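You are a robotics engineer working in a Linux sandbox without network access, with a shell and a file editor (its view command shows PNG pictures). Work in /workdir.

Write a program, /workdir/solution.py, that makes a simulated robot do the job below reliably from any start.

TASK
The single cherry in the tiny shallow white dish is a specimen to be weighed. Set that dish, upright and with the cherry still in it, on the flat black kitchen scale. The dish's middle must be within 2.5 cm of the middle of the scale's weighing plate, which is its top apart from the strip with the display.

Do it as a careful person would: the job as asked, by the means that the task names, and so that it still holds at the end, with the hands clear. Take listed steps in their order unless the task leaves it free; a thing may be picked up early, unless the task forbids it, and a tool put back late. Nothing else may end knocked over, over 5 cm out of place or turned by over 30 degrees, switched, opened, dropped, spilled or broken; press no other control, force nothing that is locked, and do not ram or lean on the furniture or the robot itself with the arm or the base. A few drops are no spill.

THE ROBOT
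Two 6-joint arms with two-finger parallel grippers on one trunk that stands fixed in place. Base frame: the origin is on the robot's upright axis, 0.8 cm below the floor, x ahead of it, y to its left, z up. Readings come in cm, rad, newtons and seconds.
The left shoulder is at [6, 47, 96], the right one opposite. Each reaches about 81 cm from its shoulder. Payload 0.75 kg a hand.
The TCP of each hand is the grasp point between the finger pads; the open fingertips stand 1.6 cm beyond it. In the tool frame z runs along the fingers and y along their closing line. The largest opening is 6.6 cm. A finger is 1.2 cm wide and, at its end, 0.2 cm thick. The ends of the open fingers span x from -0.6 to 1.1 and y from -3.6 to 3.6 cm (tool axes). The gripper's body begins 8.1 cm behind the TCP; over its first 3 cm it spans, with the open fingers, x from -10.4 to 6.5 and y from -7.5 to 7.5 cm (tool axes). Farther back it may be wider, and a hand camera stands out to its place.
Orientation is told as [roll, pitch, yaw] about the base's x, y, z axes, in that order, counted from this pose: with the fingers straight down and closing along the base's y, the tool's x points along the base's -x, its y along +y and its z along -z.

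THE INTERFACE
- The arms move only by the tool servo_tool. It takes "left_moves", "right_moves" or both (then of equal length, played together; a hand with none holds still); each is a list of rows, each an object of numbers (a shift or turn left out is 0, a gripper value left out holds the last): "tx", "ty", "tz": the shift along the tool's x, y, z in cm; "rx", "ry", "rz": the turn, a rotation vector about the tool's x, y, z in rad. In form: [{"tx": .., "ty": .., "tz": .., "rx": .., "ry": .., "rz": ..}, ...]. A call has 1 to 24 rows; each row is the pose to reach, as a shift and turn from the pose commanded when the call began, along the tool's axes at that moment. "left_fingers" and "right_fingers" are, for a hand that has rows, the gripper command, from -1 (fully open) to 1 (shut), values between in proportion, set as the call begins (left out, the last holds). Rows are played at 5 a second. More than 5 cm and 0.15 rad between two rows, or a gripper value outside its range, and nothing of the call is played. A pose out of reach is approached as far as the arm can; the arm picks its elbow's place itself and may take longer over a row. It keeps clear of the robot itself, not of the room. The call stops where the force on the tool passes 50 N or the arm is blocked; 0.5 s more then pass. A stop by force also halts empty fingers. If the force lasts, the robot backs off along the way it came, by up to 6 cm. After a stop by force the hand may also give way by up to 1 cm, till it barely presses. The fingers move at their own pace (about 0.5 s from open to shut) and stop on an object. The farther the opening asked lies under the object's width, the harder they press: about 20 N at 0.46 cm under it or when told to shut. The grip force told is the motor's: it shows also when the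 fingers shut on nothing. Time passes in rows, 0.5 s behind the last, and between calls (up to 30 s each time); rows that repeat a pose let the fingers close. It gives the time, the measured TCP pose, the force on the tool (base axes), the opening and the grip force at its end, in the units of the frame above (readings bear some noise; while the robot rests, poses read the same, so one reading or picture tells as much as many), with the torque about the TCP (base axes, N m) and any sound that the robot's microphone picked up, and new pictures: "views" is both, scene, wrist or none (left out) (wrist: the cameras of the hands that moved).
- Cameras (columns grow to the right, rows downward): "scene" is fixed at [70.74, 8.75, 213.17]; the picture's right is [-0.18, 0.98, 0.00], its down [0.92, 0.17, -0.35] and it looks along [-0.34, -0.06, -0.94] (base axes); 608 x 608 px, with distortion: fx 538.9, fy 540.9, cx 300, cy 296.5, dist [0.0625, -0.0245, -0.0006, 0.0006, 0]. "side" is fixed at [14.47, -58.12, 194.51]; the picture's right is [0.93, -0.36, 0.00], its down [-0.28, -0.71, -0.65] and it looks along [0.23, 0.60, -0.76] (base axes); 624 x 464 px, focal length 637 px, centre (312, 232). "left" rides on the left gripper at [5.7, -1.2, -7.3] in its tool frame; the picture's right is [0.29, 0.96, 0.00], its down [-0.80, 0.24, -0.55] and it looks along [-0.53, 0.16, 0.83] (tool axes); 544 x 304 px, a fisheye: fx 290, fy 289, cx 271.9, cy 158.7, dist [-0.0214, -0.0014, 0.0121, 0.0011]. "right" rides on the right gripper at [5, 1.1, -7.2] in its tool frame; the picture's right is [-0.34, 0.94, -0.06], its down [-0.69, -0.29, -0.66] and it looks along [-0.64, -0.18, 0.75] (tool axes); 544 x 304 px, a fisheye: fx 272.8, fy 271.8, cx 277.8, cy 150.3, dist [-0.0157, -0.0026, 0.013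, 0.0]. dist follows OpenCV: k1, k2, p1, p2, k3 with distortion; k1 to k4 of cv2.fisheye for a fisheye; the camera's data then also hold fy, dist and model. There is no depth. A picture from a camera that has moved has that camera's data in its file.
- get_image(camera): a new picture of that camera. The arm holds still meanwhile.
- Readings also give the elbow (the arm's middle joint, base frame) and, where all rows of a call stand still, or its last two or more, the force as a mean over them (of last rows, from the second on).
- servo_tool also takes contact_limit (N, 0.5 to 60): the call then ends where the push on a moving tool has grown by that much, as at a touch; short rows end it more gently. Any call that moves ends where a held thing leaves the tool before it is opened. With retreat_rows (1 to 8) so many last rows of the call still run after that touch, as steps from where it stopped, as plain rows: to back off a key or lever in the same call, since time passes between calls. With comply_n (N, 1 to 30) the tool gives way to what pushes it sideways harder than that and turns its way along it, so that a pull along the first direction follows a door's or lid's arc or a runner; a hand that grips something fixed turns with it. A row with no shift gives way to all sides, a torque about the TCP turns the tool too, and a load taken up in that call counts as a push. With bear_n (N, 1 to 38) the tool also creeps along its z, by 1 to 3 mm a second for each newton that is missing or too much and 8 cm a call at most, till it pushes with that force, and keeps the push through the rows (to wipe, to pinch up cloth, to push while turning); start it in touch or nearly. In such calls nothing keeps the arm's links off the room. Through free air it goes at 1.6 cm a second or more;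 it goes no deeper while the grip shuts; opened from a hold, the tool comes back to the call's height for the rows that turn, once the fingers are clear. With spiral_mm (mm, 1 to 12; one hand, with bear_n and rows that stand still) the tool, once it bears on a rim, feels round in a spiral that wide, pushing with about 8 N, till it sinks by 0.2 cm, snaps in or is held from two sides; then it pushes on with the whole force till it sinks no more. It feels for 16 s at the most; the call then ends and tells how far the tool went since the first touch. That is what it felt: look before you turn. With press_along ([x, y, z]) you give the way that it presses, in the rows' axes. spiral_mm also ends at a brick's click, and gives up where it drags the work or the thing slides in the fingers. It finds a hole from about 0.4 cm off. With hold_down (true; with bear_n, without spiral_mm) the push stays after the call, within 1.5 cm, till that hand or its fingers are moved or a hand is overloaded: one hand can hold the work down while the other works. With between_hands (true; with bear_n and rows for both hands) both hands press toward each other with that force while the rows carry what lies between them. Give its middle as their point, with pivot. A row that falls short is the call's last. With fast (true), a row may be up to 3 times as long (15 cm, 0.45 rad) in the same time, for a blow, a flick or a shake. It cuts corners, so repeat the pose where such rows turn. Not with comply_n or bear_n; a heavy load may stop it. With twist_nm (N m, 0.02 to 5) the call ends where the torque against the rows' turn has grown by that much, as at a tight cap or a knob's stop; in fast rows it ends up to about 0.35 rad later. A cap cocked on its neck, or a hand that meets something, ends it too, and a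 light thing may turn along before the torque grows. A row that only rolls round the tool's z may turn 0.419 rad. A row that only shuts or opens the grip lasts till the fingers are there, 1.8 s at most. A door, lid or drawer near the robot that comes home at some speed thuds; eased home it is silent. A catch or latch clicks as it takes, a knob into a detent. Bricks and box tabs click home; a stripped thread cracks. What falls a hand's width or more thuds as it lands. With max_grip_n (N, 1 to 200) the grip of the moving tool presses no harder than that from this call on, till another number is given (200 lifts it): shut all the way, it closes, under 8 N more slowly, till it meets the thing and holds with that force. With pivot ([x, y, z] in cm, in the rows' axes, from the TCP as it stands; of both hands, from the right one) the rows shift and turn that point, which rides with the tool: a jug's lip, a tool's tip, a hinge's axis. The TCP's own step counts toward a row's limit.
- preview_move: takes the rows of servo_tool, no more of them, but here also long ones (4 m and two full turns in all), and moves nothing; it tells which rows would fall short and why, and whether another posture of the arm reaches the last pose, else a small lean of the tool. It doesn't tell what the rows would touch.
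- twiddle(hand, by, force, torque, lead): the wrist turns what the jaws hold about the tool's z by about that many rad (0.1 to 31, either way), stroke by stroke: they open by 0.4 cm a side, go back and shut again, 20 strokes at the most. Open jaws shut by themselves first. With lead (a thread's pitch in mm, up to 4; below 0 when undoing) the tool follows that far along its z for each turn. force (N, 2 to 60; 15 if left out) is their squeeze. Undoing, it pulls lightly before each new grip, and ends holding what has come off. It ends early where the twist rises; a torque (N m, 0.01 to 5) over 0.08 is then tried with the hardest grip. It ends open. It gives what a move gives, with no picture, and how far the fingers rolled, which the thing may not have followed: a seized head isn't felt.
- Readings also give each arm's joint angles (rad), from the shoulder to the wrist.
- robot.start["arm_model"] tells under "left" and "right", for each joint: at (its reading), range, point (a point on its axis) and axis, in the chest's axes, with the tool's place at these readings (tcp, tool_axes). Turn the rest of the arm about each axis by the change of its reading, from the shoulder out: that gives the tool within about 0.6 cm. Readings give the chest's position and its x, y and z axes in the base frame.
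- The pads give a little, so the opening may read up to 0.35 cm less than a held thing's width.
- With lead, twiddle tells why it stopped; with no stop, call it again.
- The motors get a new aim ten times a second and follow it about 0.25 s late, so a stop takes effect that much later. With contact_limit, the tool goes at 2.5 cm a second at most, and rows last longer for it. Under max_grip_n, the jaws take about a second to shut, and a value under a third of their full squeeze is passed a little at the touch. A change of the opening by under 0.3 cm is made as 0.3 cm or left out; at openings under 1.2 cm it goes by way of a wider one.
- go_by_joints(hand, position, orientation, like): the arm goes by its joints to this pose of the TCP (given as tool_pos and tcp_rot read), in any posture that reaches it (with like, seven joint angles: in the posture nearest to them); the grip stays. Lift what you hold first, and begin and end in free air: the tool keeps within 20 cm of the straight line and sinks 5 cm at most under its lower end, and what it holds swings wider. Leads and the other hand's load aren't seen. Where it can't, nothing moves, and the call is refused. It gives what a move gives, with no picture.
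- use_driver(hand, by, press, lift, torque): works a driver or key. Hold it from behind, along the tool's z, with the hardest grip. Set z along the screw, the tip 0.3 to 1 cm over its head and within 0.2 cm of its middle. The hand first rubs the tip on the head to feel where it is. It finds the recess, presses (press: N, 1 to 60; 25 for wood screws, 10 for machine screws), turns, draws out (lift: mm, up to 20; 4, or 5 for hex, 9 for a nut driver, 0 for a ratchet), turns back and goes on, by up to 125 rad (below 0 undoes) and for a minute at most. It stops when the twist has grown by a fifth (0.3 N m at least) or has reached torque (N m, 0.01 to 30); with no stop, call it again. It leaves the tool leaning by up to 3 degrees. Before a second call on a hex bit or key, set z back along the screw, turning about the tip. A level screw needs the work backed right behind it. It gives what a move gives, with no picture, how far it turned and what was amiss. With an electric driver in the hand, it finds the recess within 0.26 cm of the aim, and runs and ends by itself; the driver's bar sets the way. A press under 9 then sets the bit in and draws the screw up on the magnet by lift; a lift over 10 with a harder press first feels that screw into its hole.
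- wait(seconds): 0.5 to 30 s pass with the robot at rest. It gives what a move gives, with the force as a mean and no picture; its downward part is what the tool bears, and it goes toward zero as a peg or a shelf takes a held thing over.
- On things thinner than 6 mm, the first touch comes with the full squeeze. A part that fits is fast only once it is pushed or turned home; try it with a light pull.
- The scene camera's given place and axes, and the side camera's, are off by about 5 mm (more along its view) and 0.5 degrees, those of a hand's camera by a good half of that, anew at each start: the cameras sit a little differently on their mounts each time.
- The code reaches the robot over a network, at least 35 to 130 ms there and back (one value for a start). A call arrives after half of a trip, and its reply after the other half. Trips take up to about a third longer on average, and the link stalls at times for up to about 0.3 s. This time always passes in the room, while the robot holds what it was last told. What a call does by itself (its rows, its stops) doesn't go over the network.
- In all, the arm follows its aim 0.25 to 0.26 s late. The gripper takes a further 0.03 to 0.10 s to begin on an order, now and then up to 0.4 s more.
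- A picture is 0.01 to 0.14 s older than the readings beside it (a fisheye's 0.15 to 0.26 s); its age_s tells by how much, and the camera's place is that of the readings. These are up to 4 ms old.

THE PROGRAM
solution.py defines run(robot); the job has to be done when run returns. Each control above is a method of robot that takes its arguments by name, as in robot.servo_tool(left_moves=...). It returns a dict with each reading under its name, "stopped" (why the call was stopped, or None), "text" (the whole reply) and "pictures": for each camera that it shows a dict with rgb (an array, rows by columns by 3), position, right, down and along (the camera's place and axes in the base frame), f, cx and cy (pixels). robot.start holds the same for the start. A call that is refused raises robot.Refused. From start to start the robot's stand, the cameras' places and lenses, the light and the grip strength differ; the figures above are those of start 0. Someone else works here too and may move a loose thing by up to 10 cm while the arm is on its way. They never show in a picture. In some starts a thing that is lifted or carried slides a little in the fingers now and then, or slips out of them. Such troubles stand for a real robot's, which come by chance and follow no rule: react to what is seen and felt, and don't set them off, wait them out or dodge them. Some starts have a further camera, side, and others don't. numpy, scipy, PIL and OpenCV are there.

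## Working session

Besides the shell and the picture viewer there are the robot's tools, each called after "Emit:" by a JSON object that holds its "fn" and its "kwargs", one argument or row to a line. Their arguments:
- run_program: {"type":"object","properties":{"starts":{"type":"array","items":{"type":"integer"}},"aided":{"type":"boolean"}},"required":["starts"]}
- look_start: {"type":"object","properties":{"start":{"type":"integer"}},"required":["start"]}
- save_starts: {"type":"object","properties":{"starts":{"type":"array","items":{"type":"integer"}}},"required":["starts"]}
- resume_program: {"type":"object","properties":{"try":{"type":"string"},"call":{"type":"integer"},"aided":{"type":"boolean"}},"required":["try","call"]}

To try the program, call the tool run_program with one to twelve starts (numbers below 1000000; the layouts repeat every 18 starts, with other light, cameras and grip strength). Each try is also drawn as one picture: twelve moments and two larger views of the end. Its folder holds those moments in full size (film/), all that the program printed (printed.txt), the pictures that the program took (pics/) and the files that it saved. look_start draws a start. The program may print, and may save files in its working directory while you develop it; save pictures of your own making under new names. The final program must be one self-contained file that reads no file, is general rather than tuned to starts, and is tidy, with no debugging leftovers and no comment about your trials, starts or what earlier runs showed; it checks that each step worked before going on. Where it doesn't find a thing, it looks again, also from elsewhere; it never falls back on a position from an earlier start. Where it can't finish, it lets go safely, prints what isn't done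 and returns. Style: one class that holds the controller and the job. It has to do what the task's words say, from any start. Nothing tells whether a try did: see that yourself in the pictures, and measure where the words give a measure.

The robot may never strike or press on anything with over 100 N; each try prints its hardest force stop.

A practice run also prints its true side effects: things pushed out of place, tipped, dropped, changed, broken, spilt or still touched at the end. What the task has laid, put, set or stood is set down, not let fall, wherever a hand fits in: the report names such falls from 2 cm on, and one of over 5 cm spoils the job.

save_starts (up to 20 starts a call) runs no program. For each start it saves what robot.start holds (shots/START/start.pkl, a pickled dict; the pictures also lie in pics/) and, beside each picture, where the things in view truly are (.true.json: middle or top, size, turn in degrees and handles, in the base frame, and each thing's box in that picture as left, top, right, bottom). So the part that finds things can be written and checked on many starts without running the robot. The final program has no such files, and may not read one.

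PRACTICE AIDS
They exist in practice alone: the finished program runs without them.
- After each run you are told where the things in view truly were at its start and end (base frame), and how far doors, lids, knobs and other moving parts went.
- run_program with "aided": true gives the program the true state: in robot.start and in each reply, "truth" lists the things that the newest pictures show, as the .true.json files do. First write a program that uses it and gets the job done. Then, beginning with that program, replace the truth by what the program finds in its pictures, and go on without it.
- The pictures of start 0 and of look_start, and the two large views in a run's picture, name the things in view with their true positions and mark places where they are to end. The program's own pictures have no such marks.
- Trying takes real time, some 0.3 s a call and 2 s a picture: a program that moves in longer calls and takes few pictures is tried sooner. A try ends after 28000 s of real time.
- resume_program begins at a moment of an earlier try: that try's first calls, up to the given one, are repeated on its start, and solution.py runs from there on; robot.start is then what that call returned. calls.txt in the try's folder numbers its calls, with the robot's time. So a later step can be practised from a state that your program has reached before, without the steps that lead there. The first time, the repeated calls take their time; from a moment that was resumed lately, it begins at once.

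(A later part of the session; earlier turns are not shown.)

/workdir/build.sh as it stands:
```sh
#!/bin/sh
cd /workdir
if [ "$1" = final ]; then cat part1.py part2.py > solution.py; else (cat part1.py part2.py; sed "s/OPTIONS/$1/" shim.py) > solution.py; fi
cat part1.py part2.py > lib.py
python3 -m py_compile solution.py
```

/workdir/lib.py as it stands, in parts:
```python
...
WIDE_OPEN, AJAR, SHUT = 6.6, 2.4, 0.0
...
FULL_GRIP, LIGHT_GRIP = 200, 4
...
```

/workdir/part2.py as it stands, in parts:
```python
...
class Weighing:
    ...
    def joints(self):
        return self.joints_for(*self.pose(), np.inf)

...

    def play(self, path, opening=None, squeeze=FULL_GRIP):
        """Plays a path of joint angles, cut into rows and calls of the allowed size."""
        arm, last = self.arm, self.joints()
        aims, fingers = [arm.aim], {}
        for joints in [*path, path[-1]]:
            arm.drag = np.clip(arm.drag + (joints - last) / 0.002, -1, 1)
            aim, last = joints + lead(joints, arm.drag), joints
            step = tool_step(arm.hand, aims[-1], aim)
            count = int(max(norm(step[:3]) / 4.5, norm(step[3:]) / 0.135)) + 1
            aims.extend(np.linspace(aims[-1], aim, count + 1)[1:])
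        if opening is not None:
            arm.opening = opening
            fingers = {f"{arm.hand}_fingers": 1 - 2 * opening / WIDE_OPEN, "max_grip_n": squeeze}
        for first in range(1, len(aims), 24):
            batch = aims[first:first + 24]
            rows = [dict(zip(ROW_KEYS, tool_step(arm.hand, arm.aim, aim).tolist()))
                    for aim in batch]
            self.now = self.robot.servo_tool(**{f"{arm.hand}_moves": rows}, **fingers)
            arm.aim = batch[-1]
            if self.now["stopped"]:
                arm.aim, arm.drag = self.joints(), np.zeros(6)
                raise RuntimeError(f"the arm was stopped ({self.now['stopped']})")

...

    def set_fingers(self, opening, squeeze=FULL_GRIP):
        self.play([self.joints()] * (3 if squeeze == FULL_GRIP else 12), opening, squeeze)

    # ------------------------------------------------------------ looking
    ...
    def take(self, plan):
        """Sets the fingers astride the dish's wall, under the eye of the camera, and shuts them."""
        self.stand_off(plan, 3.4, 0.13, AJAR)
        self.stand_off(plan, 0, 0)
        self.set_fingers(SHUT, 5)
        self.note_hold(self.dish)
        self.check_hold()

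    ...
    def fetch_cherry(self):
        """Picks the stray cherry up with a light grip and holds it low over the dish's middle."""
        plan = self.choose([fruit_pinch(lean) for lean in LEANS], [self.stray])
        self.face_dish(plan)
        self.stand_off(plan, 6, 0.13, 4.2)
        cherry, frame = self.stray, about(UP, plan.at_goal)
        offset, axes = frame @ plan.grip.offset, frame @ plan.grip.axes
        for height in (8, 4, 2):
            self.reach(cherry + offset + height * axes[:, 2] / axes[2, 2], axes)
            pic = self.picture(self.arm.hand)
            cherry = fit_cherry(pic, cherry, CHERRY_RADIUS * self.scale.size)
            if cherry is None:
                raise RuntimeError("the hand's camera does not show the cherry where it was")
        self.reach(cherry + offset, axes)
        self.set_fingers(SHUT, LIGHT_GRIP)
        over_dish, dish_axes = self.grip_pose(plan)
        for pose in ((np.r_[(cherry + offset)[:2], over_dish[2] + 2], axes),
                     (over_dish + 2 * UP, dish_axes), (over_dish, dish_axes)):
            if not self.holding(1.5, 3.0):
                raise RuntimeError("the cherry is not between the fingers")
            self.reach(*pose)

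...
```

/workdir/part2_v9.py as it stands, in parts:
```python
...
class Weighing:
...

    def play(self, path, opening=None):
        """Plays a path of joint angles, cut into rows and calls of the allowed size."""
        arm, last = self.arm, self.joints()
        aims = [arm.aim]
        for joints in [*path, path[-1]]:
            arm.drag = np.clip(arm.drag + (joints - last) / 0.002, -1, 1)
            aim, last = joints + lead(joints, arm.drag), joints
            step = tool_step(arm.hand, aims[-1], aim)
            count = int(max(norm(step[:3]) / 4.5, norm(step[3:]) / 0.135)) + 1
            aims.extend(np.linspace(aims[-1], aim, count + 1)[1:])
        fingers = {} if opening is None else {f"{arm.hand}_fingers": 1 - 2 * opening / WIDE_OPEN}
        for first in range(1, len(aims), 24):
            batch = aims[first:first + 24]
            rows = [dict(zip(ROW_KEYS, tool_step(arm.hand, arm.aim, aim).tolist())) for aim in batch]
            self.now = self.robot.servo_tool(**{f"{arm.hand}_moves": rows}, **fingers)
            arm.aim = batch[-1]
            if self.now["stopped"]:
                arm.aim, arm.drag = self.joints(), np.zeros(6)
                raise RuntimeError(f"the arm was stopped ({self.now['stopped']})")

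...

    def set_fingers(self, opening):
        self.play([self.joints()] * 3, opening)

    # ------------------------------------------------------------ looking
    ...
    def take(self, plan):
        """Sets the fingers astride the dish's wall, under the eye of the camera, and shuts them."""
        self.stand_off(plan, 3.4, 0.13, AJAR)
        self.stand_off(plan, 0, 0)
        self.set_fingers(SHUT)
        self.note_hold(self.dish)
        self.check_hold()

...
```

```bash
cd /workdir && cat part1.py
```

```text
"""Set the tiny dish, with its cherry, on the middle of the kitchen scale's weighing plate.

The dish is wider than the jaws, so it is pinched by its wall. A fixed camera finds the things,
the hand's camera guides the fingers, and the fixed camera checks the result. Where no single arm
reaches both dish and plate, one arm first sets the dish down within reach of the other. A cherry
that leaves the dish is laid back into it.
Lengths are in cm, angles in rad, places in the base frame.
"""
import itertools
from types import SimpleNamespace as Record

import cv2
import numpy as np
from scipy.optimize import least_squares, minimize
from scipy.spatial.transform import Rotation

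AHEAD, LEFT, UP = np.eye(3)

# The arms. Joints: swing, shoulder, elbow, forearm roll, wrist pitch, wrist roll.
SHOULDERS = {"left": np.array([6.0, 47.0, 96.0]), "right": np.array([6.0, -47.0, 96.0])}
UPPER_ARM, FOREARM, HAND = 30.585, 30.0, 19.98
FINGERS_DOWN = np.diag([-1.0, 1.0, -1.0])
FINGERS_AHEAD = np.array([-UP, LEFT, AHEAD]).T
FOLDED = [-1.85, 1.33, 0.0, 1.87, 0.0]
LOOKOUT = [-1.6, 0.45, 0.0, 1.85, 2.9]
LONGEST_STRETCH = 60.25
FINGER_CORNER = np.array([0.6, 0.0, 1.6])
HAND_BALLS = np.array([[2, 7.2, -8.7, 0.9], [2, -7.2, -8.7, 0.9], [3.2, 3.5, -9, 0.9],
                       [3.2, -3.5, -9, 0.9], [1.5, 4, -6.5, 1.2], [1.5, -4, -6.5, 1.2],
                       [0.5, 1.9, -2, 0.7], [0.5, -1.9, -2, 0.7], [0, 0, -13, 3.5],
                       [0, 0, -19, 4]])
WIDE_OPEN, AJAR, SHUT = 6.6, 2.4, 0.0
ROW_KEYS = ("tx", "ty", "tz", "rx", "ry", "rz")
LEANS = np.radians(np.arange(15, 60, 5))
RELAY_COST, HIGHEST_COST = 6.0, 60.0
FULL_GRIP, LIGHT_GRIP = 200, 4

# The dish, in rim radii.
DISH_HEIGHT, DISH_DEPTH, DISH_FOOT, DISH_MOUTH = 0.715, 0.59, 0.795, 0.925
FLARE = np.arctan((1 - DISH_FOOT) / DISH_HEIGHT)

# Nominal measures, to be multiplied by the size that is seen. The scale's own frame has its
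# origin in the middle of the weighing plate and the display towards -y.
DISH_RADIUS, CHERRY_RADIUS = 3.3, 1.2
SCALE_THICKNESS = 1.85
SCALE_BODY = (0.0, -1.83, 8.75, 11.3)
SCALE_MARKS = [(0, -10.7, 3.1, 1.28, 1), (0, -10.7, 1.8, 0.8, -0.3), (0, 7.35, 2.15, 0.35, 0.8),
               (5.65, -10.65, 0.35, 0.4, 0.5)]
SCALE_PATCHES = [(0, -10.3, 7, 2.2), (0, 7, 4.5, 1.8)]
PLATE_HEIGHT = 104.3


# ---------------------------------------------------------------- geometry

def norm(v):
    return np.linalg.norm(v, axis=-1)


def unit(v):
    return v / np.maximum(norm(v), 1e-9)[..., None]


def turn(vectors):
    """Rotation matrices of rotation vectors."""
    flat = Rotation.from_rotvec(np.reshape(vectors, (-1, 3))).as_matrix()
    return flat.reshape(np.shape(vectors) + (3,))


def about(axis, angles):
    return turn(np.multiply.outer(angles, axis))


def turn_vector(matrix):
    return Rotation.from_matrix(matrix).as_rotvec()


def lean_of(axis):
    """The rotation vector that tips the vertical onto this axis."""
    return unit(np.cross(UP, axis)) * np.arccos(np.clip(axis[2], -1, 1))


def heading(angles):
    return np.stack([np.cos(angles), np.sin(angles), 0 * angles], -1)


def bearing(v):
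    return np.arctan2(v[..., 1], v[..., 0])


def circle(count):
    return heading(np.arange(count) * 2 * np.pi / count)


def steps(half, step):
    count = int(np.ceil(half / step - 1e-6))
    return np.arange(-count, count + 1) * step


def level_grid(centre, half_x, half_y, step):
    x, y = np.meshgrid(steps(half_x, step), steps(half_y, step))
    return np.stack([x, y, 0 * x], -1) + centre


def outside_box(points, x, y, half_x, half_y):
    """Signed level distance from a rectangle."""
    over = abs(points[..., :2] - [x, y]) - [half_x, half_y]
    return norm(np.maximum(over, 0)) + np.minimum(over.max(-1), 0)


def outside_scale(points, scale):
    local = (points - scale.middle) @ about(UP, scale.yaw) / scale.size
    return outside_box(local, *SCALE_BODY) * scale.size


def tool_pose(hand, joints):
    upper = about(UP, joints[0]) @ about(LEFT, joints[1])
    fore = upper @ about(LEFT, joints[2])
    axes = fore @ Rotation.from_euler("XYX", joints[3:]).as_matrix() @ FINGERS_AHEAD
    wrist = SHOULDERS[hand] + UPPER_ARM * upper[:, 0] + FOREARM * fore[:, 0]
    return wrist + HAND * axes[:, 2], axes


def tool_step(hand, start, end):
    """Shift and turn from one set of joint angles to another, in the tool's axes at the first."""
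    (place, axes), (end_place, end_axes) = tool_pose(hand, start), tool_pose(hand, end)
    return np.r_[(end_place - place) @ axes, turn_vector(axes.T @ end_axes)]


def arm_joints(hand, place, axes):
    wrist = place - HAND * axes[:, 2] - SHOULDERS[hand]
    cosine = (wrist @ wrist - UPPER_ARM ** 2 - FOREARM ** 2) / (2 * UPPER_ARM * FOREARM)
    elbow = np.arccos(np.clip(cosine, -1, 0.997))
    shoulder = -np.arcsin(unit(wrist)[2]) - np.arctan2(FOREARM * np.sin(elbow),
                                                       UPPER_ARM + FOREARM * np.cos(elbow))
    fore = about(UP, bearing(wrist)) @ about(LEFT, shoulder + elbow)
    rest = Rotation.from_matrix(fore.T @ axes @ FINGERS_AHEAD.T).as_euler("XYX")
    return np.array([bearing(wrist), shoulder, elbow, *rest])


def lead(joints, drag):
    """How far the command has to lie beyond the joints, against their sag and their friction.

    drag tells, from -1 to 1, which way each joint was last driven.
    """
    lever = UPPER_ARM * np.cos(joints[1]) + FOREARM * np.cos(joints[1] + joints[2])
    load = max(0.00055 * (lever - 12), 0.003)
    return [0, -load, 0, 0, 0, 0] + drag * [0.0025, load, 0.007, 0.003, 0.004, 0.003]


def eased(count):
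    return (1 - np.cos(np.linspace(0, np.pi, count + 1)[1:])) / 2


def wall_pinch(radius, side, lean):
    """A grip on the dish's left (1) or right (-1) wall, with the fingers leaning ahead along it.

    Gives the tool's axes and its place from the middle of the rim.
    """
    tipped = about(AHEAD, -side * FLARE)
    axes = tipped @ about(LEFT, -lean) @ FINGERS_DOWN
    depth = DISH_DEPTH * radius - 0.35
    ahead = (depth * np.tan(lean + 0.2) - 1.2 * np.cos(lean)) / 4
    corner = side * (radius - 0.22) * LEFT - depth * tipped[:, 2] + ahead * AHEAD
    return Record(side=side, lean=lean, axes=axes, offset=corner - axes @ FINGER_CORNER)


def fruit_pinch(lean):
    """A grip on the cherry with the fingertips: the tool's axes and its place from the middle."""
    axes = about(LEFT, -lean) @ FINGERS_DOWN
    return Record(side=0, lean=lean, axes=axes, offset=-axes[:, 2])


# ---------------------------------------------------------------- pictures

def project(pic, points):
    local = (points - pic["position"]) @ np.array([pic["right"], pic["down"], pic["along"]]).T
    x, y, z = np.moveaxis(local, -1, 0)
    k = pic.get("dist")
    if pic.get("model") == "fisheye":
        r = np.hypot(x, y) + 1e-9
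        angle = np.arctan2(r, z)
        gain = angle * np.polyval([*k[::-1], 1], angle * angle) / r
        x, y = x * gain, y * gain
    else:
        x, y = x / np.maximum(z, 1), y / np.maximum(z, 1)
        if k is not None:
            r2 = np.minimum(x * x + y * y, 1.5)
            gain = 1 + r2 * (k[0] + r2 * (k[1] + r2 * k[4]))
            x, y = (x * gain + 2 * k[2] * x * y + k[3] * (r2 + 2 * x * x),
                    y * gain + 2 * k[3] * x * y + k[2] * (r2 + 2 * y * y))
    return np.stack([pic["cx"] + pic["f"] * x, pic["cy"] + pic.get("fy", pic["f"]) * y], -1)


def pixels_per_cm(pic, point):
    return pic["f"] / norm(point - pic["position"])


def at_height(pic, point, height):
    """Slides a point along its line of sight to a height; also tells how sizes grow by that."""
    eye = pic["position"]
    growth = (height - eye[2]) / (point[2] - eye[2])
    return eye + (point - eye) * growth, growth


def sample(image, pixels):
    """Values at (column, row) places, NaN outside the picture."""
    places = np.float32(pixels).reshape(-1, pixels.shape[-2], 2)
    values = cv2.remap(image, places, None, cv2.INTER_LINEAR, borderValue=(np.nan,) * 4)
    return values.reshape(pixels.shape[:-1] + image.shape[2:])


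def log_colours(pic, blur):
    return np.log(cv2.GaussianBlur(np.float32(pic["rgb"]), (0, 0), blur) + 8)


def whiteness(pic, blur):
    return log_colours(pic, blur)[..., 1:].mean(2)


def redness(pic):
    colours = log_colours(pic, 0.8)
    return colours[..., 0] - colours[..., 1]


def peaks(score, grid, count, apart):
    """Indices of the highest scores that lie some way apart."""
    score = score.copy()
    for _ in range(count):
        index = np.unravel_index(score.argmax(), score.shape)
        yield index
        score[norm(grid - grid[index]) < apart] = -np.inf


def scale_pattern(points, softness):
    return sum(mark[4] * np.clip(0.5 - outside_box(points, *mark[:4]) / softness, 0, 1)
               for mark in SCALE_MARKS)


def scale_matcher(pic, near):
    """Gives a function that tells how well a scale's display and logo match the picture."""
    white = whiteness(pic, 0.2 * pixels_per_cm(pic, near))
    patches = [level_grid([x, y, 0], *half, 0.2).reshape(-1, 3) for x, y, *half in SCALE_PATCHES]
    patterns = [scale_pattern(patch, 0.7) for patch in patches]

    def match(scale):
        fits = []
        for patch, pattern in zip(patches, patterns):
            points = scale.middle + scale.size * patch @ about(UP, scale.yaw).T
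            seen = sample(white, project(pic, points))
            seen = np.nan_to_num(seen, nan=np.median(np.nan_to_num(seen)))
            fits.append(np.cov(seen, pattern)[0, 1] / (pattern.std() * (seen.std() + 0.005)))
        return np.array(fits)

    return match


def find_scale(pic):
    """Searches a level plane for the scale's display and logo; their size gives a rough height."""
    step, centre = 0.6, np.array([50.0, 0.0, PLATE_HEIGHT])
    grid, window = level_grid(centre, 45, 105, step), level_grid(np.zeros(3), 15.6, 15.6, step)
    view = sample(whiteness(pic, 0.3 * pixels_per_cm(pic, centre)), project(pic, grid))
    ground = cv2.medianBlur(np.uint8(np.nan_to_num(view, nan=4.0) * 45), 15) / np.float32(45)
    view = np.clip(np.nan_to_num(view - ground), -0.3, 1.2)
    plain = np.float32(abs(view) < 0.15)
    eye, extremes = pic["position"][2], np.array([0.87, 1.11])
    sizes = np.arange(*extremes * (eye - PLATE_HEIGHT) / (eye - extremes * PLATE_HEIGHT), 0.08)
    poses = list(itertools.product(np.radians(np.arange(0, 360, 4)), sizes))
    best, which = np.zeros(view.shape), np.zeros(view.shape, int)
    for number, (yaw, size) in enumerate(poses):
        local = window @ about(UP, yaw) / size
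        top = np.float32(outside_box(local, *SCALE_BODY) < -0.7)
        ends = [outside_box(local, *patch) < 0 for patch in SCALE_PATCHES]
        pattern = scale_pattern(local, 0.9)
        score = cv2.filter2D(plain, -1, top / top.sum()) ** 2
        score /= cv2.filter2D(view * view + 0.004, -1, np.float32(sum(ends)))
        for end in ends:
            kernel = (pattern - pattern[end].mean()) * end
            score *= np.maximum(cv2.filter2D(view, -1, kernel / np.linalg.norm(kernel)), 0)
        which[score > best] = number
        best = np.maximum(best, score)

    match, found = scale_matcher(pic, centre), []
    for index in peaks(best, grid, 4, 3.0):
        def varied(v, middle=grid[index], pose=poses[which[index]]):
            return Record(middle=middle + [v[0], v[1], 0], yaw=pose[0] + v[2] / 10,
                          size=pose[1] + v[3] / 10)

        options = dict(initial_simplex=0.5 * np.eye(5, 4), xatol=0.01, fatol=1e-4)
        found.append(varied(minimize(lambda v: -match(varied(v)).sum(), np.zeros(4),
                                     method="Nelder-Mead", options=options).x))
    scale = max(found, key=lambda s: match(s).sum())
    if match(scale).sum() < 1.68:
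        return None
    scale.size *= eye / (eye + (scale.size - 1) * PLATE_HEIGHT)
    scale.middle = at_height(pic, scale.middle, scale.size * PLATE_HEIGHT)[0]
    return scale


def find_rings(pic, grid, radii, count):
    """White rings, best with something red inside, on a level grid: (score, middle, radius)."""
    step, pixels = grid[0, 1, 0] - grid[0, 0, 0], project(pic, grid)
    white, red = sample(whiteness(pic, 3 * step), pixels), sample(redness(pic), pixels)
    rows, columns = white.shape

    def around(view, radius):
        pad = int(radius / step) + 1
        wide = np.pad(view, pad, constant_values=np.nan)
        shifts = np.rint(pad + circle(12) * radius / step).astype(int)
        return np.array([wide[j:j + rows, i:i + columns] for i, j, _ in shifts])

    best, size = np.zeros(white.shape), np.full(white.shape, radii[0])
    for radius in radii:
        ground = np.fmin(around(white, 1.2 * radius), around(white, 1.65 * radius) + 0.15)
        contrast = np.nan_to_num(np.sort(around(white, 0.87 * radius) - ground, 0)[:5].mean(0))
        k = max(int(0.4 * radius / step), 1)
        fruit = cv2.dilate(cv2.blur(np.nan_to_num(red), (k, k)), np.ones((2 * k - 1, 2 * k - 1)))
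        fruit -= np.nan_to_num(around(red, 0.87 * radius)).mean(0)
        score = np.minimum(contrast, 0.8 + 0.2 * contrast) * (0.5 + np.clip(fruit, 0, 0.5))
        size[score > best] = radius
        best = np.maximum(best, score)
    return [(best[i], grid[i], size[i]) for i in peaks(best, grid, count, 1.6 * radii[0])]


def dish_edges(pic, dish):
    """The dish's visible edges: points in rim radii from its middle, pixels, outward normals.

    shaded marks those that may be darker inside than outside; weights discount crowded ones.
    """
    frame, size = turn(lean_of(dish.axis)), dish.radius * pixels_per_cm(pic, dish.rim)
    eye = (pic["position"] - dish.rim) @ frame / dish.radius
    rim, gape = circle(48), size * unit(eye)[2]
    along = np.cross(UP, rim)
    grazing = (1 + np.tan(FLARE) * eye[2]) / max(norm(eye[:2]), 1e-6)
    near = rim @ heading(bearing(eye)) > grazing
    length = norm(np.cross(along, unit(eye))) + 1e-6
    both = np.clip((1 - DISH_MOUTH) * gape / length / 2 - 0.5, 0, 1) * (size > 30)
    far = np.clip(gape / 5 - 0.5, 0, 1)
    parts = [(rim, along, length * np.where(near, both, far)),
             (DISH_MOUTH * rim, -along, length * np.where(near, size > 30, both * far)),
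             (DISH_FOOT * rim - DISH_HEIGHT * UP, along, length * near * DISH_FOOT)]
    if abs(grazing) < 0.8:
        for way in (-1, 1):
            top = heading(bearing(eye) + way * np.arccos(grazing))
            rise = (1 - DISH_FOOT) * top + DISH_HEIGHT * UP
            flank = top - np.outer(np.linspace(0.15, 0.85, 6), rise)
            parts.append((flank, [way * rise] * 6, [1] * 6))
    points, tangents, weights = (np.concatenate(column) for column in zip(*parts))
    points, tangents, weights = points[weights > 0], tangents[weights > 0], weights[weights > 0]
    pixels = project(pic, dish.rim + dish.radius * points @ frame.T)
    run = project(pic, dish.rim + dish.radius * (points + 0.01 * tangents) @ frame.T) - pixels
    return Record(points=points @ frame.T, pixels=pixels, normals=unit(run)[:, ::-1] * [-1, 1],
                  shaded=(points[:, 2] < 0) | (gape < 0.12 * size), weights=weights)


def edge_support(slope, normals, shaded):
    """From 0 to 1: how well brightness slopes speak for edges with these outward normals."""
    size = norm(slope) + 1e-9
    facing = np.nan_to_num(-(slope * normals).sum(-1) / size)
    strength = np.nan_to_num(size ** 2 / (size ** 2 + 0.02 ** 2))
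    return strength * facing ** 8 * np.where((facing > 0) | shaded, 1, 0.5)


def snap_dish(pic, grey, dish, shift, depth, tilt):
    """Draws a dish whose outline is nearly right, once shifted in the picture, onto the edges."""
    axis, distance = dish.axis, norm(dish.rim - pic["position"])
    for span in (5, 3, 2):
        edges = dish_edges(pic, dish)
        offsets = steps(min(span, 0.2 * dish.radius * pixels_per_cm(pic, dish.rim)), 0.2)
        across = edges.normals[:, None]
        lines = (edges.pixels + shift)[:, None] + offsets[:, None] * across
        drop = np.nan_to_num(sample(grey, lines - across) - sample(grey, lines + across))
        drop = np.maximum(drop, -np.where(edges.shaded, 1, 0.4)[:, None] * drop)
        drop *= np.exp(-0.3 * (offsets / span) ** 2)
        found = lines[np.arange(len(lines)), drop.argmax(1)]
        trust = edges.weights * np.nan_to_num(np.clip(8 * drop.max(1) / sample(grey, found), 0, 1))

        def misfit(v):
            tipped = turn(v[3:])
            outline = project(pic, dish.rim + v[:3] + dish.radius * edges.points @ tipped.T)
            farther = norm(dish.rim + v[:3] - pic["position"]) - distance
            return np.r_[trust * ((outline - found) * edges.normals).sum(1), 100 * v[3:] @ axis,
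                         0.1 * farther / (depth + 0.002),
                         0.3 * (tipped @ dish.axis - axis) / (tilt + 0.0005)]

        v = least_squares(misfit, np.zeros(6), loss="soft_l1", f_scale=0.3, x_scale="jac",
                          max_nfev=12).x
        dish = Record(rim=dish.rim + v[:3], axis=turn(v[3:]) @ dish.axis, radius=dish.radius)
        shift = 0
    return dish


def fit_dish(pic, guess, spread, depth, tilt):
    """Finds the dish's outline near a guess; its quality tells how much of the outline is seen.

    The search goes so far across the view (spread), along it (depth) and from the axis (tilt).
    """
    sight, zoom = guess.rim - pic["position"], pixels_per_cm(pic, guess.rim)
    white = whiteness(pic, np.clip(zoom / 25, 0.8, 1.2))
    slope = np.stack(np.gradient(white)[::-1], -1)
    reach = int(spread * zoom) + 1
    slack = np.clip(0.08 * guess.radius * zoom, 1, 3)
    pad, block = 2 * reach + 1, np.ones((2 * int(slack) + 1,) * 2)
    maps = [np.float32(edge_support(slope, normal[:2], shaded))
            for shaded in (False, True) for normal in circle(16)]
    maps = [np.pad(cv2.blur(cv2.dilate(each, block), (3, 3)), pad) - 0.35 for each in maps]

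    step = 1.7 * slack / (guess.radius * zoom)
    tilts, trials = steps(max(tilt - step / 2, 0), step), []
    for farther, *tip in itertools.product(steps(depth / norm(sight), step), tilts, tilts):
        dish = Record(rim=pic["position"] + sight * np.exp(farther), radius=guess.radius,
                      axis=turn([*tip, 0]) @ guess.axis)
        edges = dish_edges(pic, dish)
        corners = np.clip(np.rint(edges.pixels) + pad - reach, 0, np.add(white.shape[::-1], pad))
        kinds = np.rint(bearing(edges.normals) * 8 / np.pi) % 16 + 16 * edges.shaded
        votes = sum(float(weight) * maps[k][j:j + pad, i:i + pad] for weight, k, (i, j)
                    in zip(edges.weights, np.int32(kinds), np.int32(corners)))
        _, most, _, where = cv2.minMaxLoc(votes)
        trials.append((most, dish, np.subtract(where, reach)))

    best, record = Record(**{**vars(guess), "quality": 0.0}), 0.0
    for _, dish, shift in sorted(trials, key=lambda trial: -trial[0])[:6] + [(0, guess, 0)]:
        dish = snap_dish(pic, np.exp(white), dish, shift, depth, tilt)
        edges = dish_edges(pic, dish)
        support = edge_support(sample(slope, edges.pixels), edges.normals, edges.shaded)
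        dish.quality = np.average(support, weights=edges.weights)
        tipped = norm(dish.axis - guess.axis)
        score = edges.weights @ (support - 0.25) - 60 * tipped ** 2
        if (score > record and tipped < 2 * tilt + 0.02
                and abs(norm(dish.rim - pic["position"]) - norm(sight)) < 1.5 * depth + 0.3):
            best, record = dish, score
    return best


def find_cherry(pic, dish):
    """The cherry's level offset from the dish's middle, or None if it is not seen in it."""
    red, middle = redness(pic), dish.rim - 0.2 * dish.radius * dish.axis
    spots = level_grid(np.zeros(3), 0.8, 0.8, 0.05).reshape(-1, 3)
    spots = dish.radius * spots[norm(spots) < 0.8]
    china = np.nan_to_num(sample(red, project(pic, dish.rim + 0.93 * dish.radius * circle(24))))
    excess = np.nan_to_num(sample(red, project(pic, middle + spots))) - np.median(china)
    fruit = excess > max(0.3, 0.5 * np.percentile(excess, 97))
    return spots[fruit].mean(0) if 0.05 < fruit.mean() < 0.55 else None


def find_stray(pic, before, scale):
    """A lone red patch that an earlier picture lacks, where all round is unchanged; or None."""
    step, height = 0.3, (CHERRY_RADIUS - SCALE_THICKNESS) * scale.size
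    grid = level_grid(scale.middle + height * UP, 36, 36, step)
    now, then = (cv2.blur(np.nan_to_num(sample(log_colours(each, 0.8), project(pic, grid))), (5, 5))
                 for each in (pic, before))
    red = now[..., 0] - now[..., 1]
    ring = np.uint8(abs(norm(level_grid(np.zeros(3), 3, 3, step)) - 2.6) < step)
    excess = red - np.maximum(then[..., 0] - then[..., 1], cv2.dilate(red, ring))
    score = excess - cv2.medianBlur(np.uint8(np.minimum(norm(now - then), 1) * 100), 31) / 200
    if score.max() < 0.15:
        return None
    spot = grid.reshape(-1, 3)[score.argmax()]
    on_plate = at_height(pic, spot, scale.middle[2] + CHERRY_RADIUS * scale.size)[0]
    return on_plate if outside_scale(on_plate, scale) < 0 else spot


def fit_cherry(pic, guess, radius):
    """The middle of the red ball nearest to a guess, its distance told by its width; or None."""
    step, sight = 0.05, guess - pic["position"]
    right = np.cross(sight, UP)
    frame = unit(np.array([right, np.cross(sight, right), sight]))
    grid = level_grid(np.zeros(3), 5, 5, step) @ frame + sight
    red = np.nan_to_num(sample(redness(pic), project(pic, pic["position"] + grid)))
    boxes = cv2.connectedComponentsWithStats(np.uint8(red > np.median(red) + 0.4))[2][1:] * step
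    balls = [pic["position"] + (grid[0, 0] + [x + w / 2, y + 0.46 * w, 0] @ frame) * 2 * radius / w
             for x, y, w, h, _ in boxes if abs(w / radius - 2) < 0.45 and h > radius]
    return min(balls, key=lambda ball: norm(ball - guess), default=None)


def postures(rim, radius, scale):
    """How a dish may lie at this place: level or, beside the scale, leaning on its edge."""
    yield Record(rim=rim, axis=UP, radius=radius)
    if 0 < outside_scale(rim, scale) < 1.3 * radius:
        away = max(circle(36), key=lambda way: outside_scale(rim + way, scale))
        yield Record(rim=rim + radius / 4 * UP, axis=unit(UP + 0.45 * away), radius=radius)


def find_dish(pic, scale):
    """Looks for the dish on the scale and on the table round it."""
    radius = DISH_RADIUS * scale.size
    on_plate = scale.middle[2] + DISH_HEIGHT * radius
    on_table = on_plate - SCALE_THICKNESS * scale.size
    grid = level_grid([*scale.middle[:2], on_table], 45, 45, 0.3)
    found = []
    for _, rim, seen in find_rings(pic, grid, radius * np.array([0.92, 1, 1.08]), 4):
        dish = max((fit_dish(pic, guess, 0.8, 10, 0) for guess in postures(rim, seen, scale)),
                   key=lambda fit: fit.quality)
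        raised = outside_scale(at_height(pic, dish.rim, on_plate)[0], scale) < 0.5
        dish.rim, growth = at_height(pic, dish.rim, on_plate if raised else on_table)
        dish.radius *= growth
        dish.cherry = find_cherry(pic, dish)
        if dish.quality > 0.65 and abs(dish.radius / radius - 1) < 0.15:
            found.append(dish)
    return max(found, key=lambda d: d.quality + (d.cherry is not None), default=None)


def find_bowls(pic, scale):
    """The bowls that the hand has to keep off: middle of the rim and radius of each."""
    grid = level_grid(scale.middle + 4.5 * scale.size * UP, 50, 50, 0.6)
    rings = find_rings(pic, grid, scale.size * np.arange(5.5, 10.5, 0.5), 6)
    return [(rim, radius) for score, rim, radius in rings
            if score > 0.5 and outside_scale(rim, scale) > radius / 2]


def free_spots(pic, dish, scale):
    """Places near the dish where it can stand, on bare table or plate, and the room to spare."""
    step, table = 0.25, scale.middle[2] - SCALE_THICKNESS * scale.size
    grid = level_grid([*dish.rim[:2], table], 24, 24, step)
    colours = sample(log_colours(pic, 0.15 * pixels_per_cm(pic, dish.rim)), project(pic, grid))
    from_scale = outside_scale(grid, scale)
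    from_dish = np.minimum(norm(grid - at_height(pic, dish.rim, table)[0]),
                           norm((grid - dish.rim)[..., :2])) - dish.radius
    ring = (from_dish > 0.8) & (from_dish < 3) & (from_scale > 1)
    change = colours - np.nanmedian(colours[ring if ring.any() else from_scale > 1], 0)
    shade = change.mean(-1)
    bare = ((abs(shade) < 0.6) & (norm(change - shade[..., None]) < 0.15)
            & (np.hypot(*np.gradient(shade, step)) < 0.3))
    bare = (bare | (from_dish < 0.9) | (from_scale < 1.5)) & (from_scale > 0)
    _, patches = cv2.connectedComponents(np.pad(cv2.medianBlur(np.uint8(bare), 3)[1:-1, 1:-1], 1))
    bare = np.uint8(np.isin(patches, patches[(patches > 0) & (from_scale < 1)]))
    room = np.maximum(cv2.distanceTransform(bare, cv2.DIST_L2, 5) * step,
                      np.minimum(-from_scale, 10.5 * scale.size - norm(grid - scale.middle)))
    grid[from_scale < 0, 2] = scale.middle[2]
    grid, spare = grid[::3, ::3], room[::3, ::3] - dish.radius
    return grid[spare > 0.4], spare[spare > 0.4]
```

```bash
cd /workdir && python3 slides.py 'runs/013_*' | tail -30
```

```text
013_start15 t+10 dz -0.5 lean 50 o 0.75 0.71 cherry ahead/toward fingers [-0.2 -0.1] after [-0.2 -0.1] fresh
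013_start20 t+7 dz -0.5 lean 40 o 0.55 0.47 cherry ahead/toward fingers [-0.1  0.2] after [-1.5 -0.5] fresh
013_start49 t+7 dz -0.5 lean 40 o 0.46 0.46 cherry ahead/toward fingers [0.1 0.1] after [0.2 0.1] fresh
013_start8 t+3 dz -0.3 lean 35 o 0.4 0.4 cherry ahead/toward fingers [-1.4  0.2] after [-1.4  0.2] fresh
11 grips
```

```bash
cd /workdir && ls runs | grep 013; cat short.sh; cat shim.py; for d in runs/013_*; do echo $d; grep -E "Trouble|Done|Not done" $d/printed.txt; done
```

```text
013_start14
013_start15
013_start20
013_start28
013_start34
013_start38
013_start40
013_start49
013_start6
013_start8
#!/bin/sh
sed -E 's/\] \[[- 0-9]*\] drag \[[- 0-9]*\]/]/; s/  +/ /g' /workdir/runs/$1/dev.txt | cut -c1-200


# ---- development only
import pickle as _pk, os as _os, traceback as _tb
_OPT = dict(OPTIONS)
def run(robot):
    np.set_printoptions(precision=2, suppress=True, linewidth=250)
    out = open('dev.txt', 'w'); fits = []; moves = []; last = {}
    def say(*a): print(*a, file=out, flush=True)
    def truth(r):
        s = ''
        for t in r.get('truth') or []:
            if t['name'] in ('salt dish', 'kitchen scale pan', 'cherry'):
                v = (t.get('centre', t.get('top')), t.get('tilt') if t['name'] == 'salt dish' else t.get('yaw') if t['name'] != 'cherry' else '')
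                if last.get(t['name']) != v: s += f" {t['name'].split()[-1]} {v[0]} {v[1]}"
                last[t['name']] = v
        return s
    if _OPT.get('noside'): robot.start['pictures'].pop('side', None)
    job = Weighing(robot); say('start', truth(robot.start))
    g = globals(); fd = g['fit_dish']
    def fit(pic, guess, *a):
        f = fd(pic, guess, *a); hand = pic.get('model') == 'fisheye'
        if hand or a[0] > 1:
            say('    fit', 'hand' if hand else 'fixed', '%.1f' % a[0], 'q%.2f' % f.quality, f.rim - guess.rim, np.degrees(lean_of(f.axis))[:2], truth(job.now))
            fits.append((pic, dict(vars(guess)), a, dict(vars(f)), job.now.get('truth'), job.pose()))
        return f
    g['fit_dish'] = fit
    def wrap(name):
        fn = getattr(job, name)
        def w(*a, **k):
            if name not in ('play', 'choose', 'calibrate'): say(name)
            if name == 'play': q0, aim0, drag0 = job.joints(), job.arm.aim, job.arm.drag
            try: r = fn(*a, **k)
            except Exception as e:
                if name in ('transfer', 'fetch_cherry', 'withdraw', 'set_down'): say('!!', name, repr(e))
                raise
            finally:
                if name == 'play':
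                    q = a[0][-1]; m = job.joints(); h = job.arm.hand
                    moves.append((h, q0, q, m, aim0, job.arm.aim, drag0, job.arm.drag, job.now['clock']))
                    say('  t%.1f' % job.now['clock'], h[0], len(a[0]), job.reading('tool_pos'), 'err', job.reading('tool_pos') - tool_pose(h, q)[0], np.int32((m - q) * 1e3), 'drag', np.int32(np.rint(job.arm.drag[:3])), 'F%.0f' % norm(job.reading('force')), 'o', job.reading('opening'), 'g%.0f' % job.reading('grasp_force'), job.now['stopped'] or '', truth(job.now), [l for l in job.now['text'].split('\n') if 'sound' in l or 'heard' in l] or '')
            if name == 'choose':
                say('plan', r.arm.hand, 'side', r.grip.side, 'lean %.0f' % np.degrees(r.grip.lean), 'pick %.0f put %.0f' % (np.degrees(r.at_dish), np.degrees(r.at_goal)), r.goal, 'cost %.1f' % getattr(r, 'cost', -1))
            if name == 'calibrate': say('    cal', job.arm.shift, np.degrees(turn_vector(job.arm.skew)))
            if name == 'survey' and job.dish: say('  ', job.camera, 'plate', job.scale.middle, 'dish', job.dish.rim, 'r%.2f' % job.dish.radius, job.dish.axis, 'q%.2f' % job.dish.quality, job.dish.cherry, job.stray, truth(job.now))
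            return r
        w.__name__ = name
        setattr(job, name, w)
    for n in ('play', 'choose', 'fetch_cherry', 'calibrate', 'survey', 'face_dish', 'take', 'carry', 'set_down', 'withdraw', 'transfer'): wrap(n)
    fc = g['fit_cherry']
    def fitc(pic, guess, r):
        f = fc(pic, guess, r); say('    cherry', guess, f, truth(job.now)); return f
    g['fit_cherry'] = fitc
    mode = _OPT.get('mode')
    if mode == 'mix': mode = _OPT['modes'][int(robot.start['pictures']['scene']['position'][0] * 100) % len(_OPT['modes'])]
    if mode == 'blind': job.cameras = []
    elif mode:
        carry = job.carry; rng = np.random.default_rng(int(robot.start['pictures']['scene']['position'][0] * 100)); say('mode', mode); print('test:', mode)
        def once(plan):
            job.carry = carry
            h = job.scale.middle[2] + DISH_HEIGHT * job.dish.radius + 1.8; home = np.r_[job.dish.rim[:2], h]; goal = np.r_[job.scale.middle[:2], h]
            job.bring(home, plan, plan.at_dish, within=0.5, pace=0.8)
            if mode in ('lean', 'drop'):
                want = rng.uniform(0.3, 2.2) if mode == 'lean' else rng.uniform(-3, 4)
                P = np.linspace(home, goal, 60); p = P[abs(outside_scale(P, job.scale) - want).argmin()]
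                job.bring(p, plan, plan.at_dish, within=0.4)
                if mode == 'drop': job.set_fingers(3.0)
            else:
                if mode == 'spill2': job.bring((home + 2 * goal) / 3, plan, plan.at_dish, within=0.6)
                place, axes = job.pose(); d = job.carried(); R = turn(heading(plan.at_dish) * plan.grip.side * -1.75)
                job.slide(d.rim + R @ (place - d.rim) + (0.8 if mode == 'spill2' else -0.8) * UP, R @ axes, pace=0.8); job.set_fingers(SHUT); job.slide(place, axes); job.trim(); job.check_hold()
                carry(plan)
        job.carry = once
    try: print(job.work())
    except Exception: _tb.print_exc()
    finally:
        _pk.dump(fits, open('fits.pkl', 'wb')); _pk.dump(moves, open('moves.pkl', 'wb')); g['fit_dish'] = fd; g['fit_cherry'] = fc
runs/013_start14
Done: the dish is 0.1 cm from the middle of the plate, with its cherry.
runs/013_start15
Done: the dish is 0.1 cm from the middle of the plate, with its cherry.
runs/013_start20
Done: the dish is 0.2 cm from the middle of the plate, with its cherry.
runs/013_start28
Done: the dish is 0.3 cm from the middle of the plate, with its cherry.
runs/013_start34
Done: the dish is 0.2 cm from the middle of the plate, with its cherry.
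runs/013_start38
Done: the dish is 0.1 cm from the middle of the plate, with its cherry.
runs/013_start40
Done: the dish is 0.2 cm from the middle of the plate, with its cherry.
runs/013_start49
Done: the dish is 0.0 cm from the middle of the plate, with its cherry.
runs/013_start6
Done: the dish is 0.3 cm from the middle of the plate, with its cherry.
runs/013_start8
Done: the dish is 0.1 cm from the middle of the plate, with its cherry.
```

```bash
cd /workdir && ./short.sh 013_start20 | cut -c1-220
```

```text
start dish [53.3, 2.5, 103.5] 0 pan [52.8, 19.3, 104.1] -134.0
survey
 scene plate [ 52.49 20.32 104.53] dish [ 52.98 3.5 105.04] r3.31 [-0. -0. 1.] q0.98 [ 0.02 -0.01 0. ] None 
transfer
plan left side -1 lean 35 pick -57 put -30 [ 52.49 20.32 106.89] cost 0.4
face_dish
 t12.2 l 4 [ 28.24 47.09 120.62] err [ 0.26 0.04 -0.19] F7 o 6.59 g0 
 t13.8 r 4 [ 28.13 -46.99 120.53] err [ 0.15 0.02 -0.28] F9 o 6.59 g0 
 t16.8 l 11 [ 20.98 31.08 120.93] err [-0.29 -0.11 0.12] F10 o 6.59 g0 
 t19.9 l 12 [ 45.31 9.6 113.23] err [-0.02 0.27 -0. ] F25 o 6.59 g0 cherry [53.3, 2.5, 103.8] 
 fit fixed 3.5 q0.98 [ 0.01 -0. -0.09] [ 0. -0.] 
 fit hand 4.5 q0.85 [ 0.89 -0.18 -1.29] [1.43 1.92] 
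 fit hand 4.5 q0.55 [ 3.57 -3.06 -4.02] [12.69 4.37] 
 fit hand 4.5 q0.85 [ 0.92 -0.21 -1.33] [1.39 1.76] 
 cal [-1.21 0.44 0.91] [-0.92 -2.04 -0.11]
plan left side -1 lean 40 pick -57 put -30 [ 52.49 20.32 106.89] cost -1.3
take
 t25.5 l 9 [ 48.87 3.42 107.44] err [-0.13 -0.18 -0.1 ] F7 o 2.41 g0 
 fit hand 2.0 q0.79 [-0.51 -0.6 -0.13] [-0.8 0.01] 
 cal [-0.69 0.99 1.05] [-1.15 -1.39 0.3 ]
 t27.3 l 2 [ 48.62 3.05 107.28] err [ 0.13 0. -0.11] F29 o 2.41 g0 
 fit hand 2.0 q0.80 [-0. 0.04 -0.04] [ 0. -0.06] 
 cal [-0.69 0.95 1.1 ] [-1.11 -1.36 0.28]
 t29.7 l 5 [ 50.81 1.17 103.91] err [-0.1 0.04 -0.04] F27 o 2.41 g0 
 fit hand 1.0 q0.59 [-0.23 -0.12 0.11] [0.02 0.18] 
 cal [-0.46 1.07 0.98] [-1.23 -1.47 0.34]
 t34.5 l 12 [ 50.9 1.1 104.02] err [ 0.09 -0.07 0.11] F9 o 0.55 g6 dish [53.2, 2.4, 103.7] 4 cherry [53.0, 2.4, 104.0] 
 fit hand 1.8 q0.58 [-0.25 -0.17 0.25] [-0.01 -3.83] 
carry
 t37.2 l 6 [ 51.03 1.35 107.54] err [-0.1 0.07 -0.04] F35 o 0.55 g7 dish [53.3, 2.5, 107.1] 0 cherry [53.1, 2.5, 107.4] 
 fit hand 1.8 q0.58 [ 0.05 -0.06 -0.07] [0.24 0.35] 
 t41.7 l 15 [ 51.54 17.19 107.4 ] err [ 0.18 -0. -0.25] F21 o 0.47 g4 dish [53.0, 19.2, 106.5] 6 cherry [52.6, 20.7, 106.7] 
 fit hand 1.8 q0.61 [ 0.18 -0.04 -0.21] [-5.6 -3.5] 
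 fit fixed 3.5 q0.68 [-0.32 -0.04 0.03] [-5.6 -3.5] dish [53.0, 19.2, 106.4] 6 cherry [52.5, 20.8, 106.6] 
 t45.3 l 4 [ 51.34 17.26 106.68] err [-0.16 -0. 0.1 ] F22 o 0.47 g4 dish [52.8, 19.3, 105.8] 1 cherry [52.4, 20.8, 106.1] 
 fit hand 1.8 q0.60 [0.02 0. 0.02] [-0.05 -0.29] 
set_down
 t47.3 l 2 [ 51.37 17.21 106.24] err [ 0.03 -0.05 0.06] F9 o 0.47 g4 dish [52.8, 19.3, 105.3] 1 cherry [52.4, 20.8, 105.7] 
 t48.5 l 2 [ 51.45 17.1 106.19] err [ 0.11 -0.16 0.51] F22 o 0.46 g4 dish [52.9, 19.1, 105.3] 1 cherry [52.5, 20.7, 105.7] 
 t49.6 l 2 [ 51.45 17.08 106.18] err [ 0.11 -0.18 1. ] F22 o 0.46 g3 dish [52.9, 19.1, 105.4] 1 cherry [52.5, 20.6, 105.7] 
withdraw
 t51.0 l 3 [ 51.44 17.27 106.08] err [-0.01 0.19 -0.1 ] F5 o 1.46 g0 dish [53.0, 19.2, 105.3] 0 cherry [52.6, 20.7, 105.7] 
 t52.9 l 6 [ 49.84 16.92 109.53] err [-0.04 -0.1 -0.23] F10 o 1.46 g0 
 t54.9 l 6 [ 45.18 17.73 117.92] err [ 0.05 -0.11 -0.22] F11 o 1.46 g0 
 t57.6 l 10 [ 21.96 31.72 120.68] err [ 0.15 -0.01 -0.13] F15 o 1.46 g0 
survey
 scene plate [ 52.48 20.31 104.58] dish [ 52.61 20.13 106.95] r3.32 [0. 0. 1.] q0.98 [-0.43 1.54 0. ] None 
```

```bash
cd /workdir && cp part1.py part1_v10.py && cp part2.py part2_v10.py && python3 - <<'E'
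p=open('part1.py').read()
p=p.replace("FULL_GRIP, LIGHT_GRIP = 200, 4\n","")
p=p.replace("WIDE_OPEN, AJAR, SHUT = 6.6, 2.4, 0.0\n","WIDE_OPEN, AJAR, SHUT = 6.6, 2.4, 0.0\nGRIP_NEWTONS = 5\n")
open('part1.py','w').write(p)
p=open('part2.py').read()
p=p.replace("def play(self, path, opening=None, squeeze=FULL_GRIP):","def play(self, path, opening=None):")
p=p.replace('''            fingers = {f"{arm.hand}_fingers": 1 - 2 * opening / WIDE_OPEN, "max_grip_n": squeeze}
''','''            fingers = {f"{arm.hand}_fingers": 1 - 2 * opening / WIDE_OPEN,
                       "max_grip_n": GRIP_NEWTONS}
''')
p=p.replace('''    def set_fingers(self, opening, squeeze=FULL_GRIP):
        self.play([self.joints()] * (3 if squeeze == FULL_GRIP else 12), opening, squeeze)
''','''    def set_fingers(self, opening):
        self.play([self.joints()] * (12 if opening == SHUT else 3), opening)
''')
p=p.replace("self.set_fingers(SHUT, 5)","self.set_fingers(SHUT)").replace("self.set_fingers(SHUT, LIGHT_GRIP)","self.set_fingers(SHUT)")
open('part2.py','w').write(p)
E
./build.sh && grep -n "GRIP\|squeeze" lib.py; awk 'length>100' lib.py; python3 -m pyflakes lib.py 2>&1 | head
```

```text
33:GRIP_NEWTONS = 5
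603:                       "max_grip_n": GRIP_NEWTONS}
python3.13: No module named pyflakes
```

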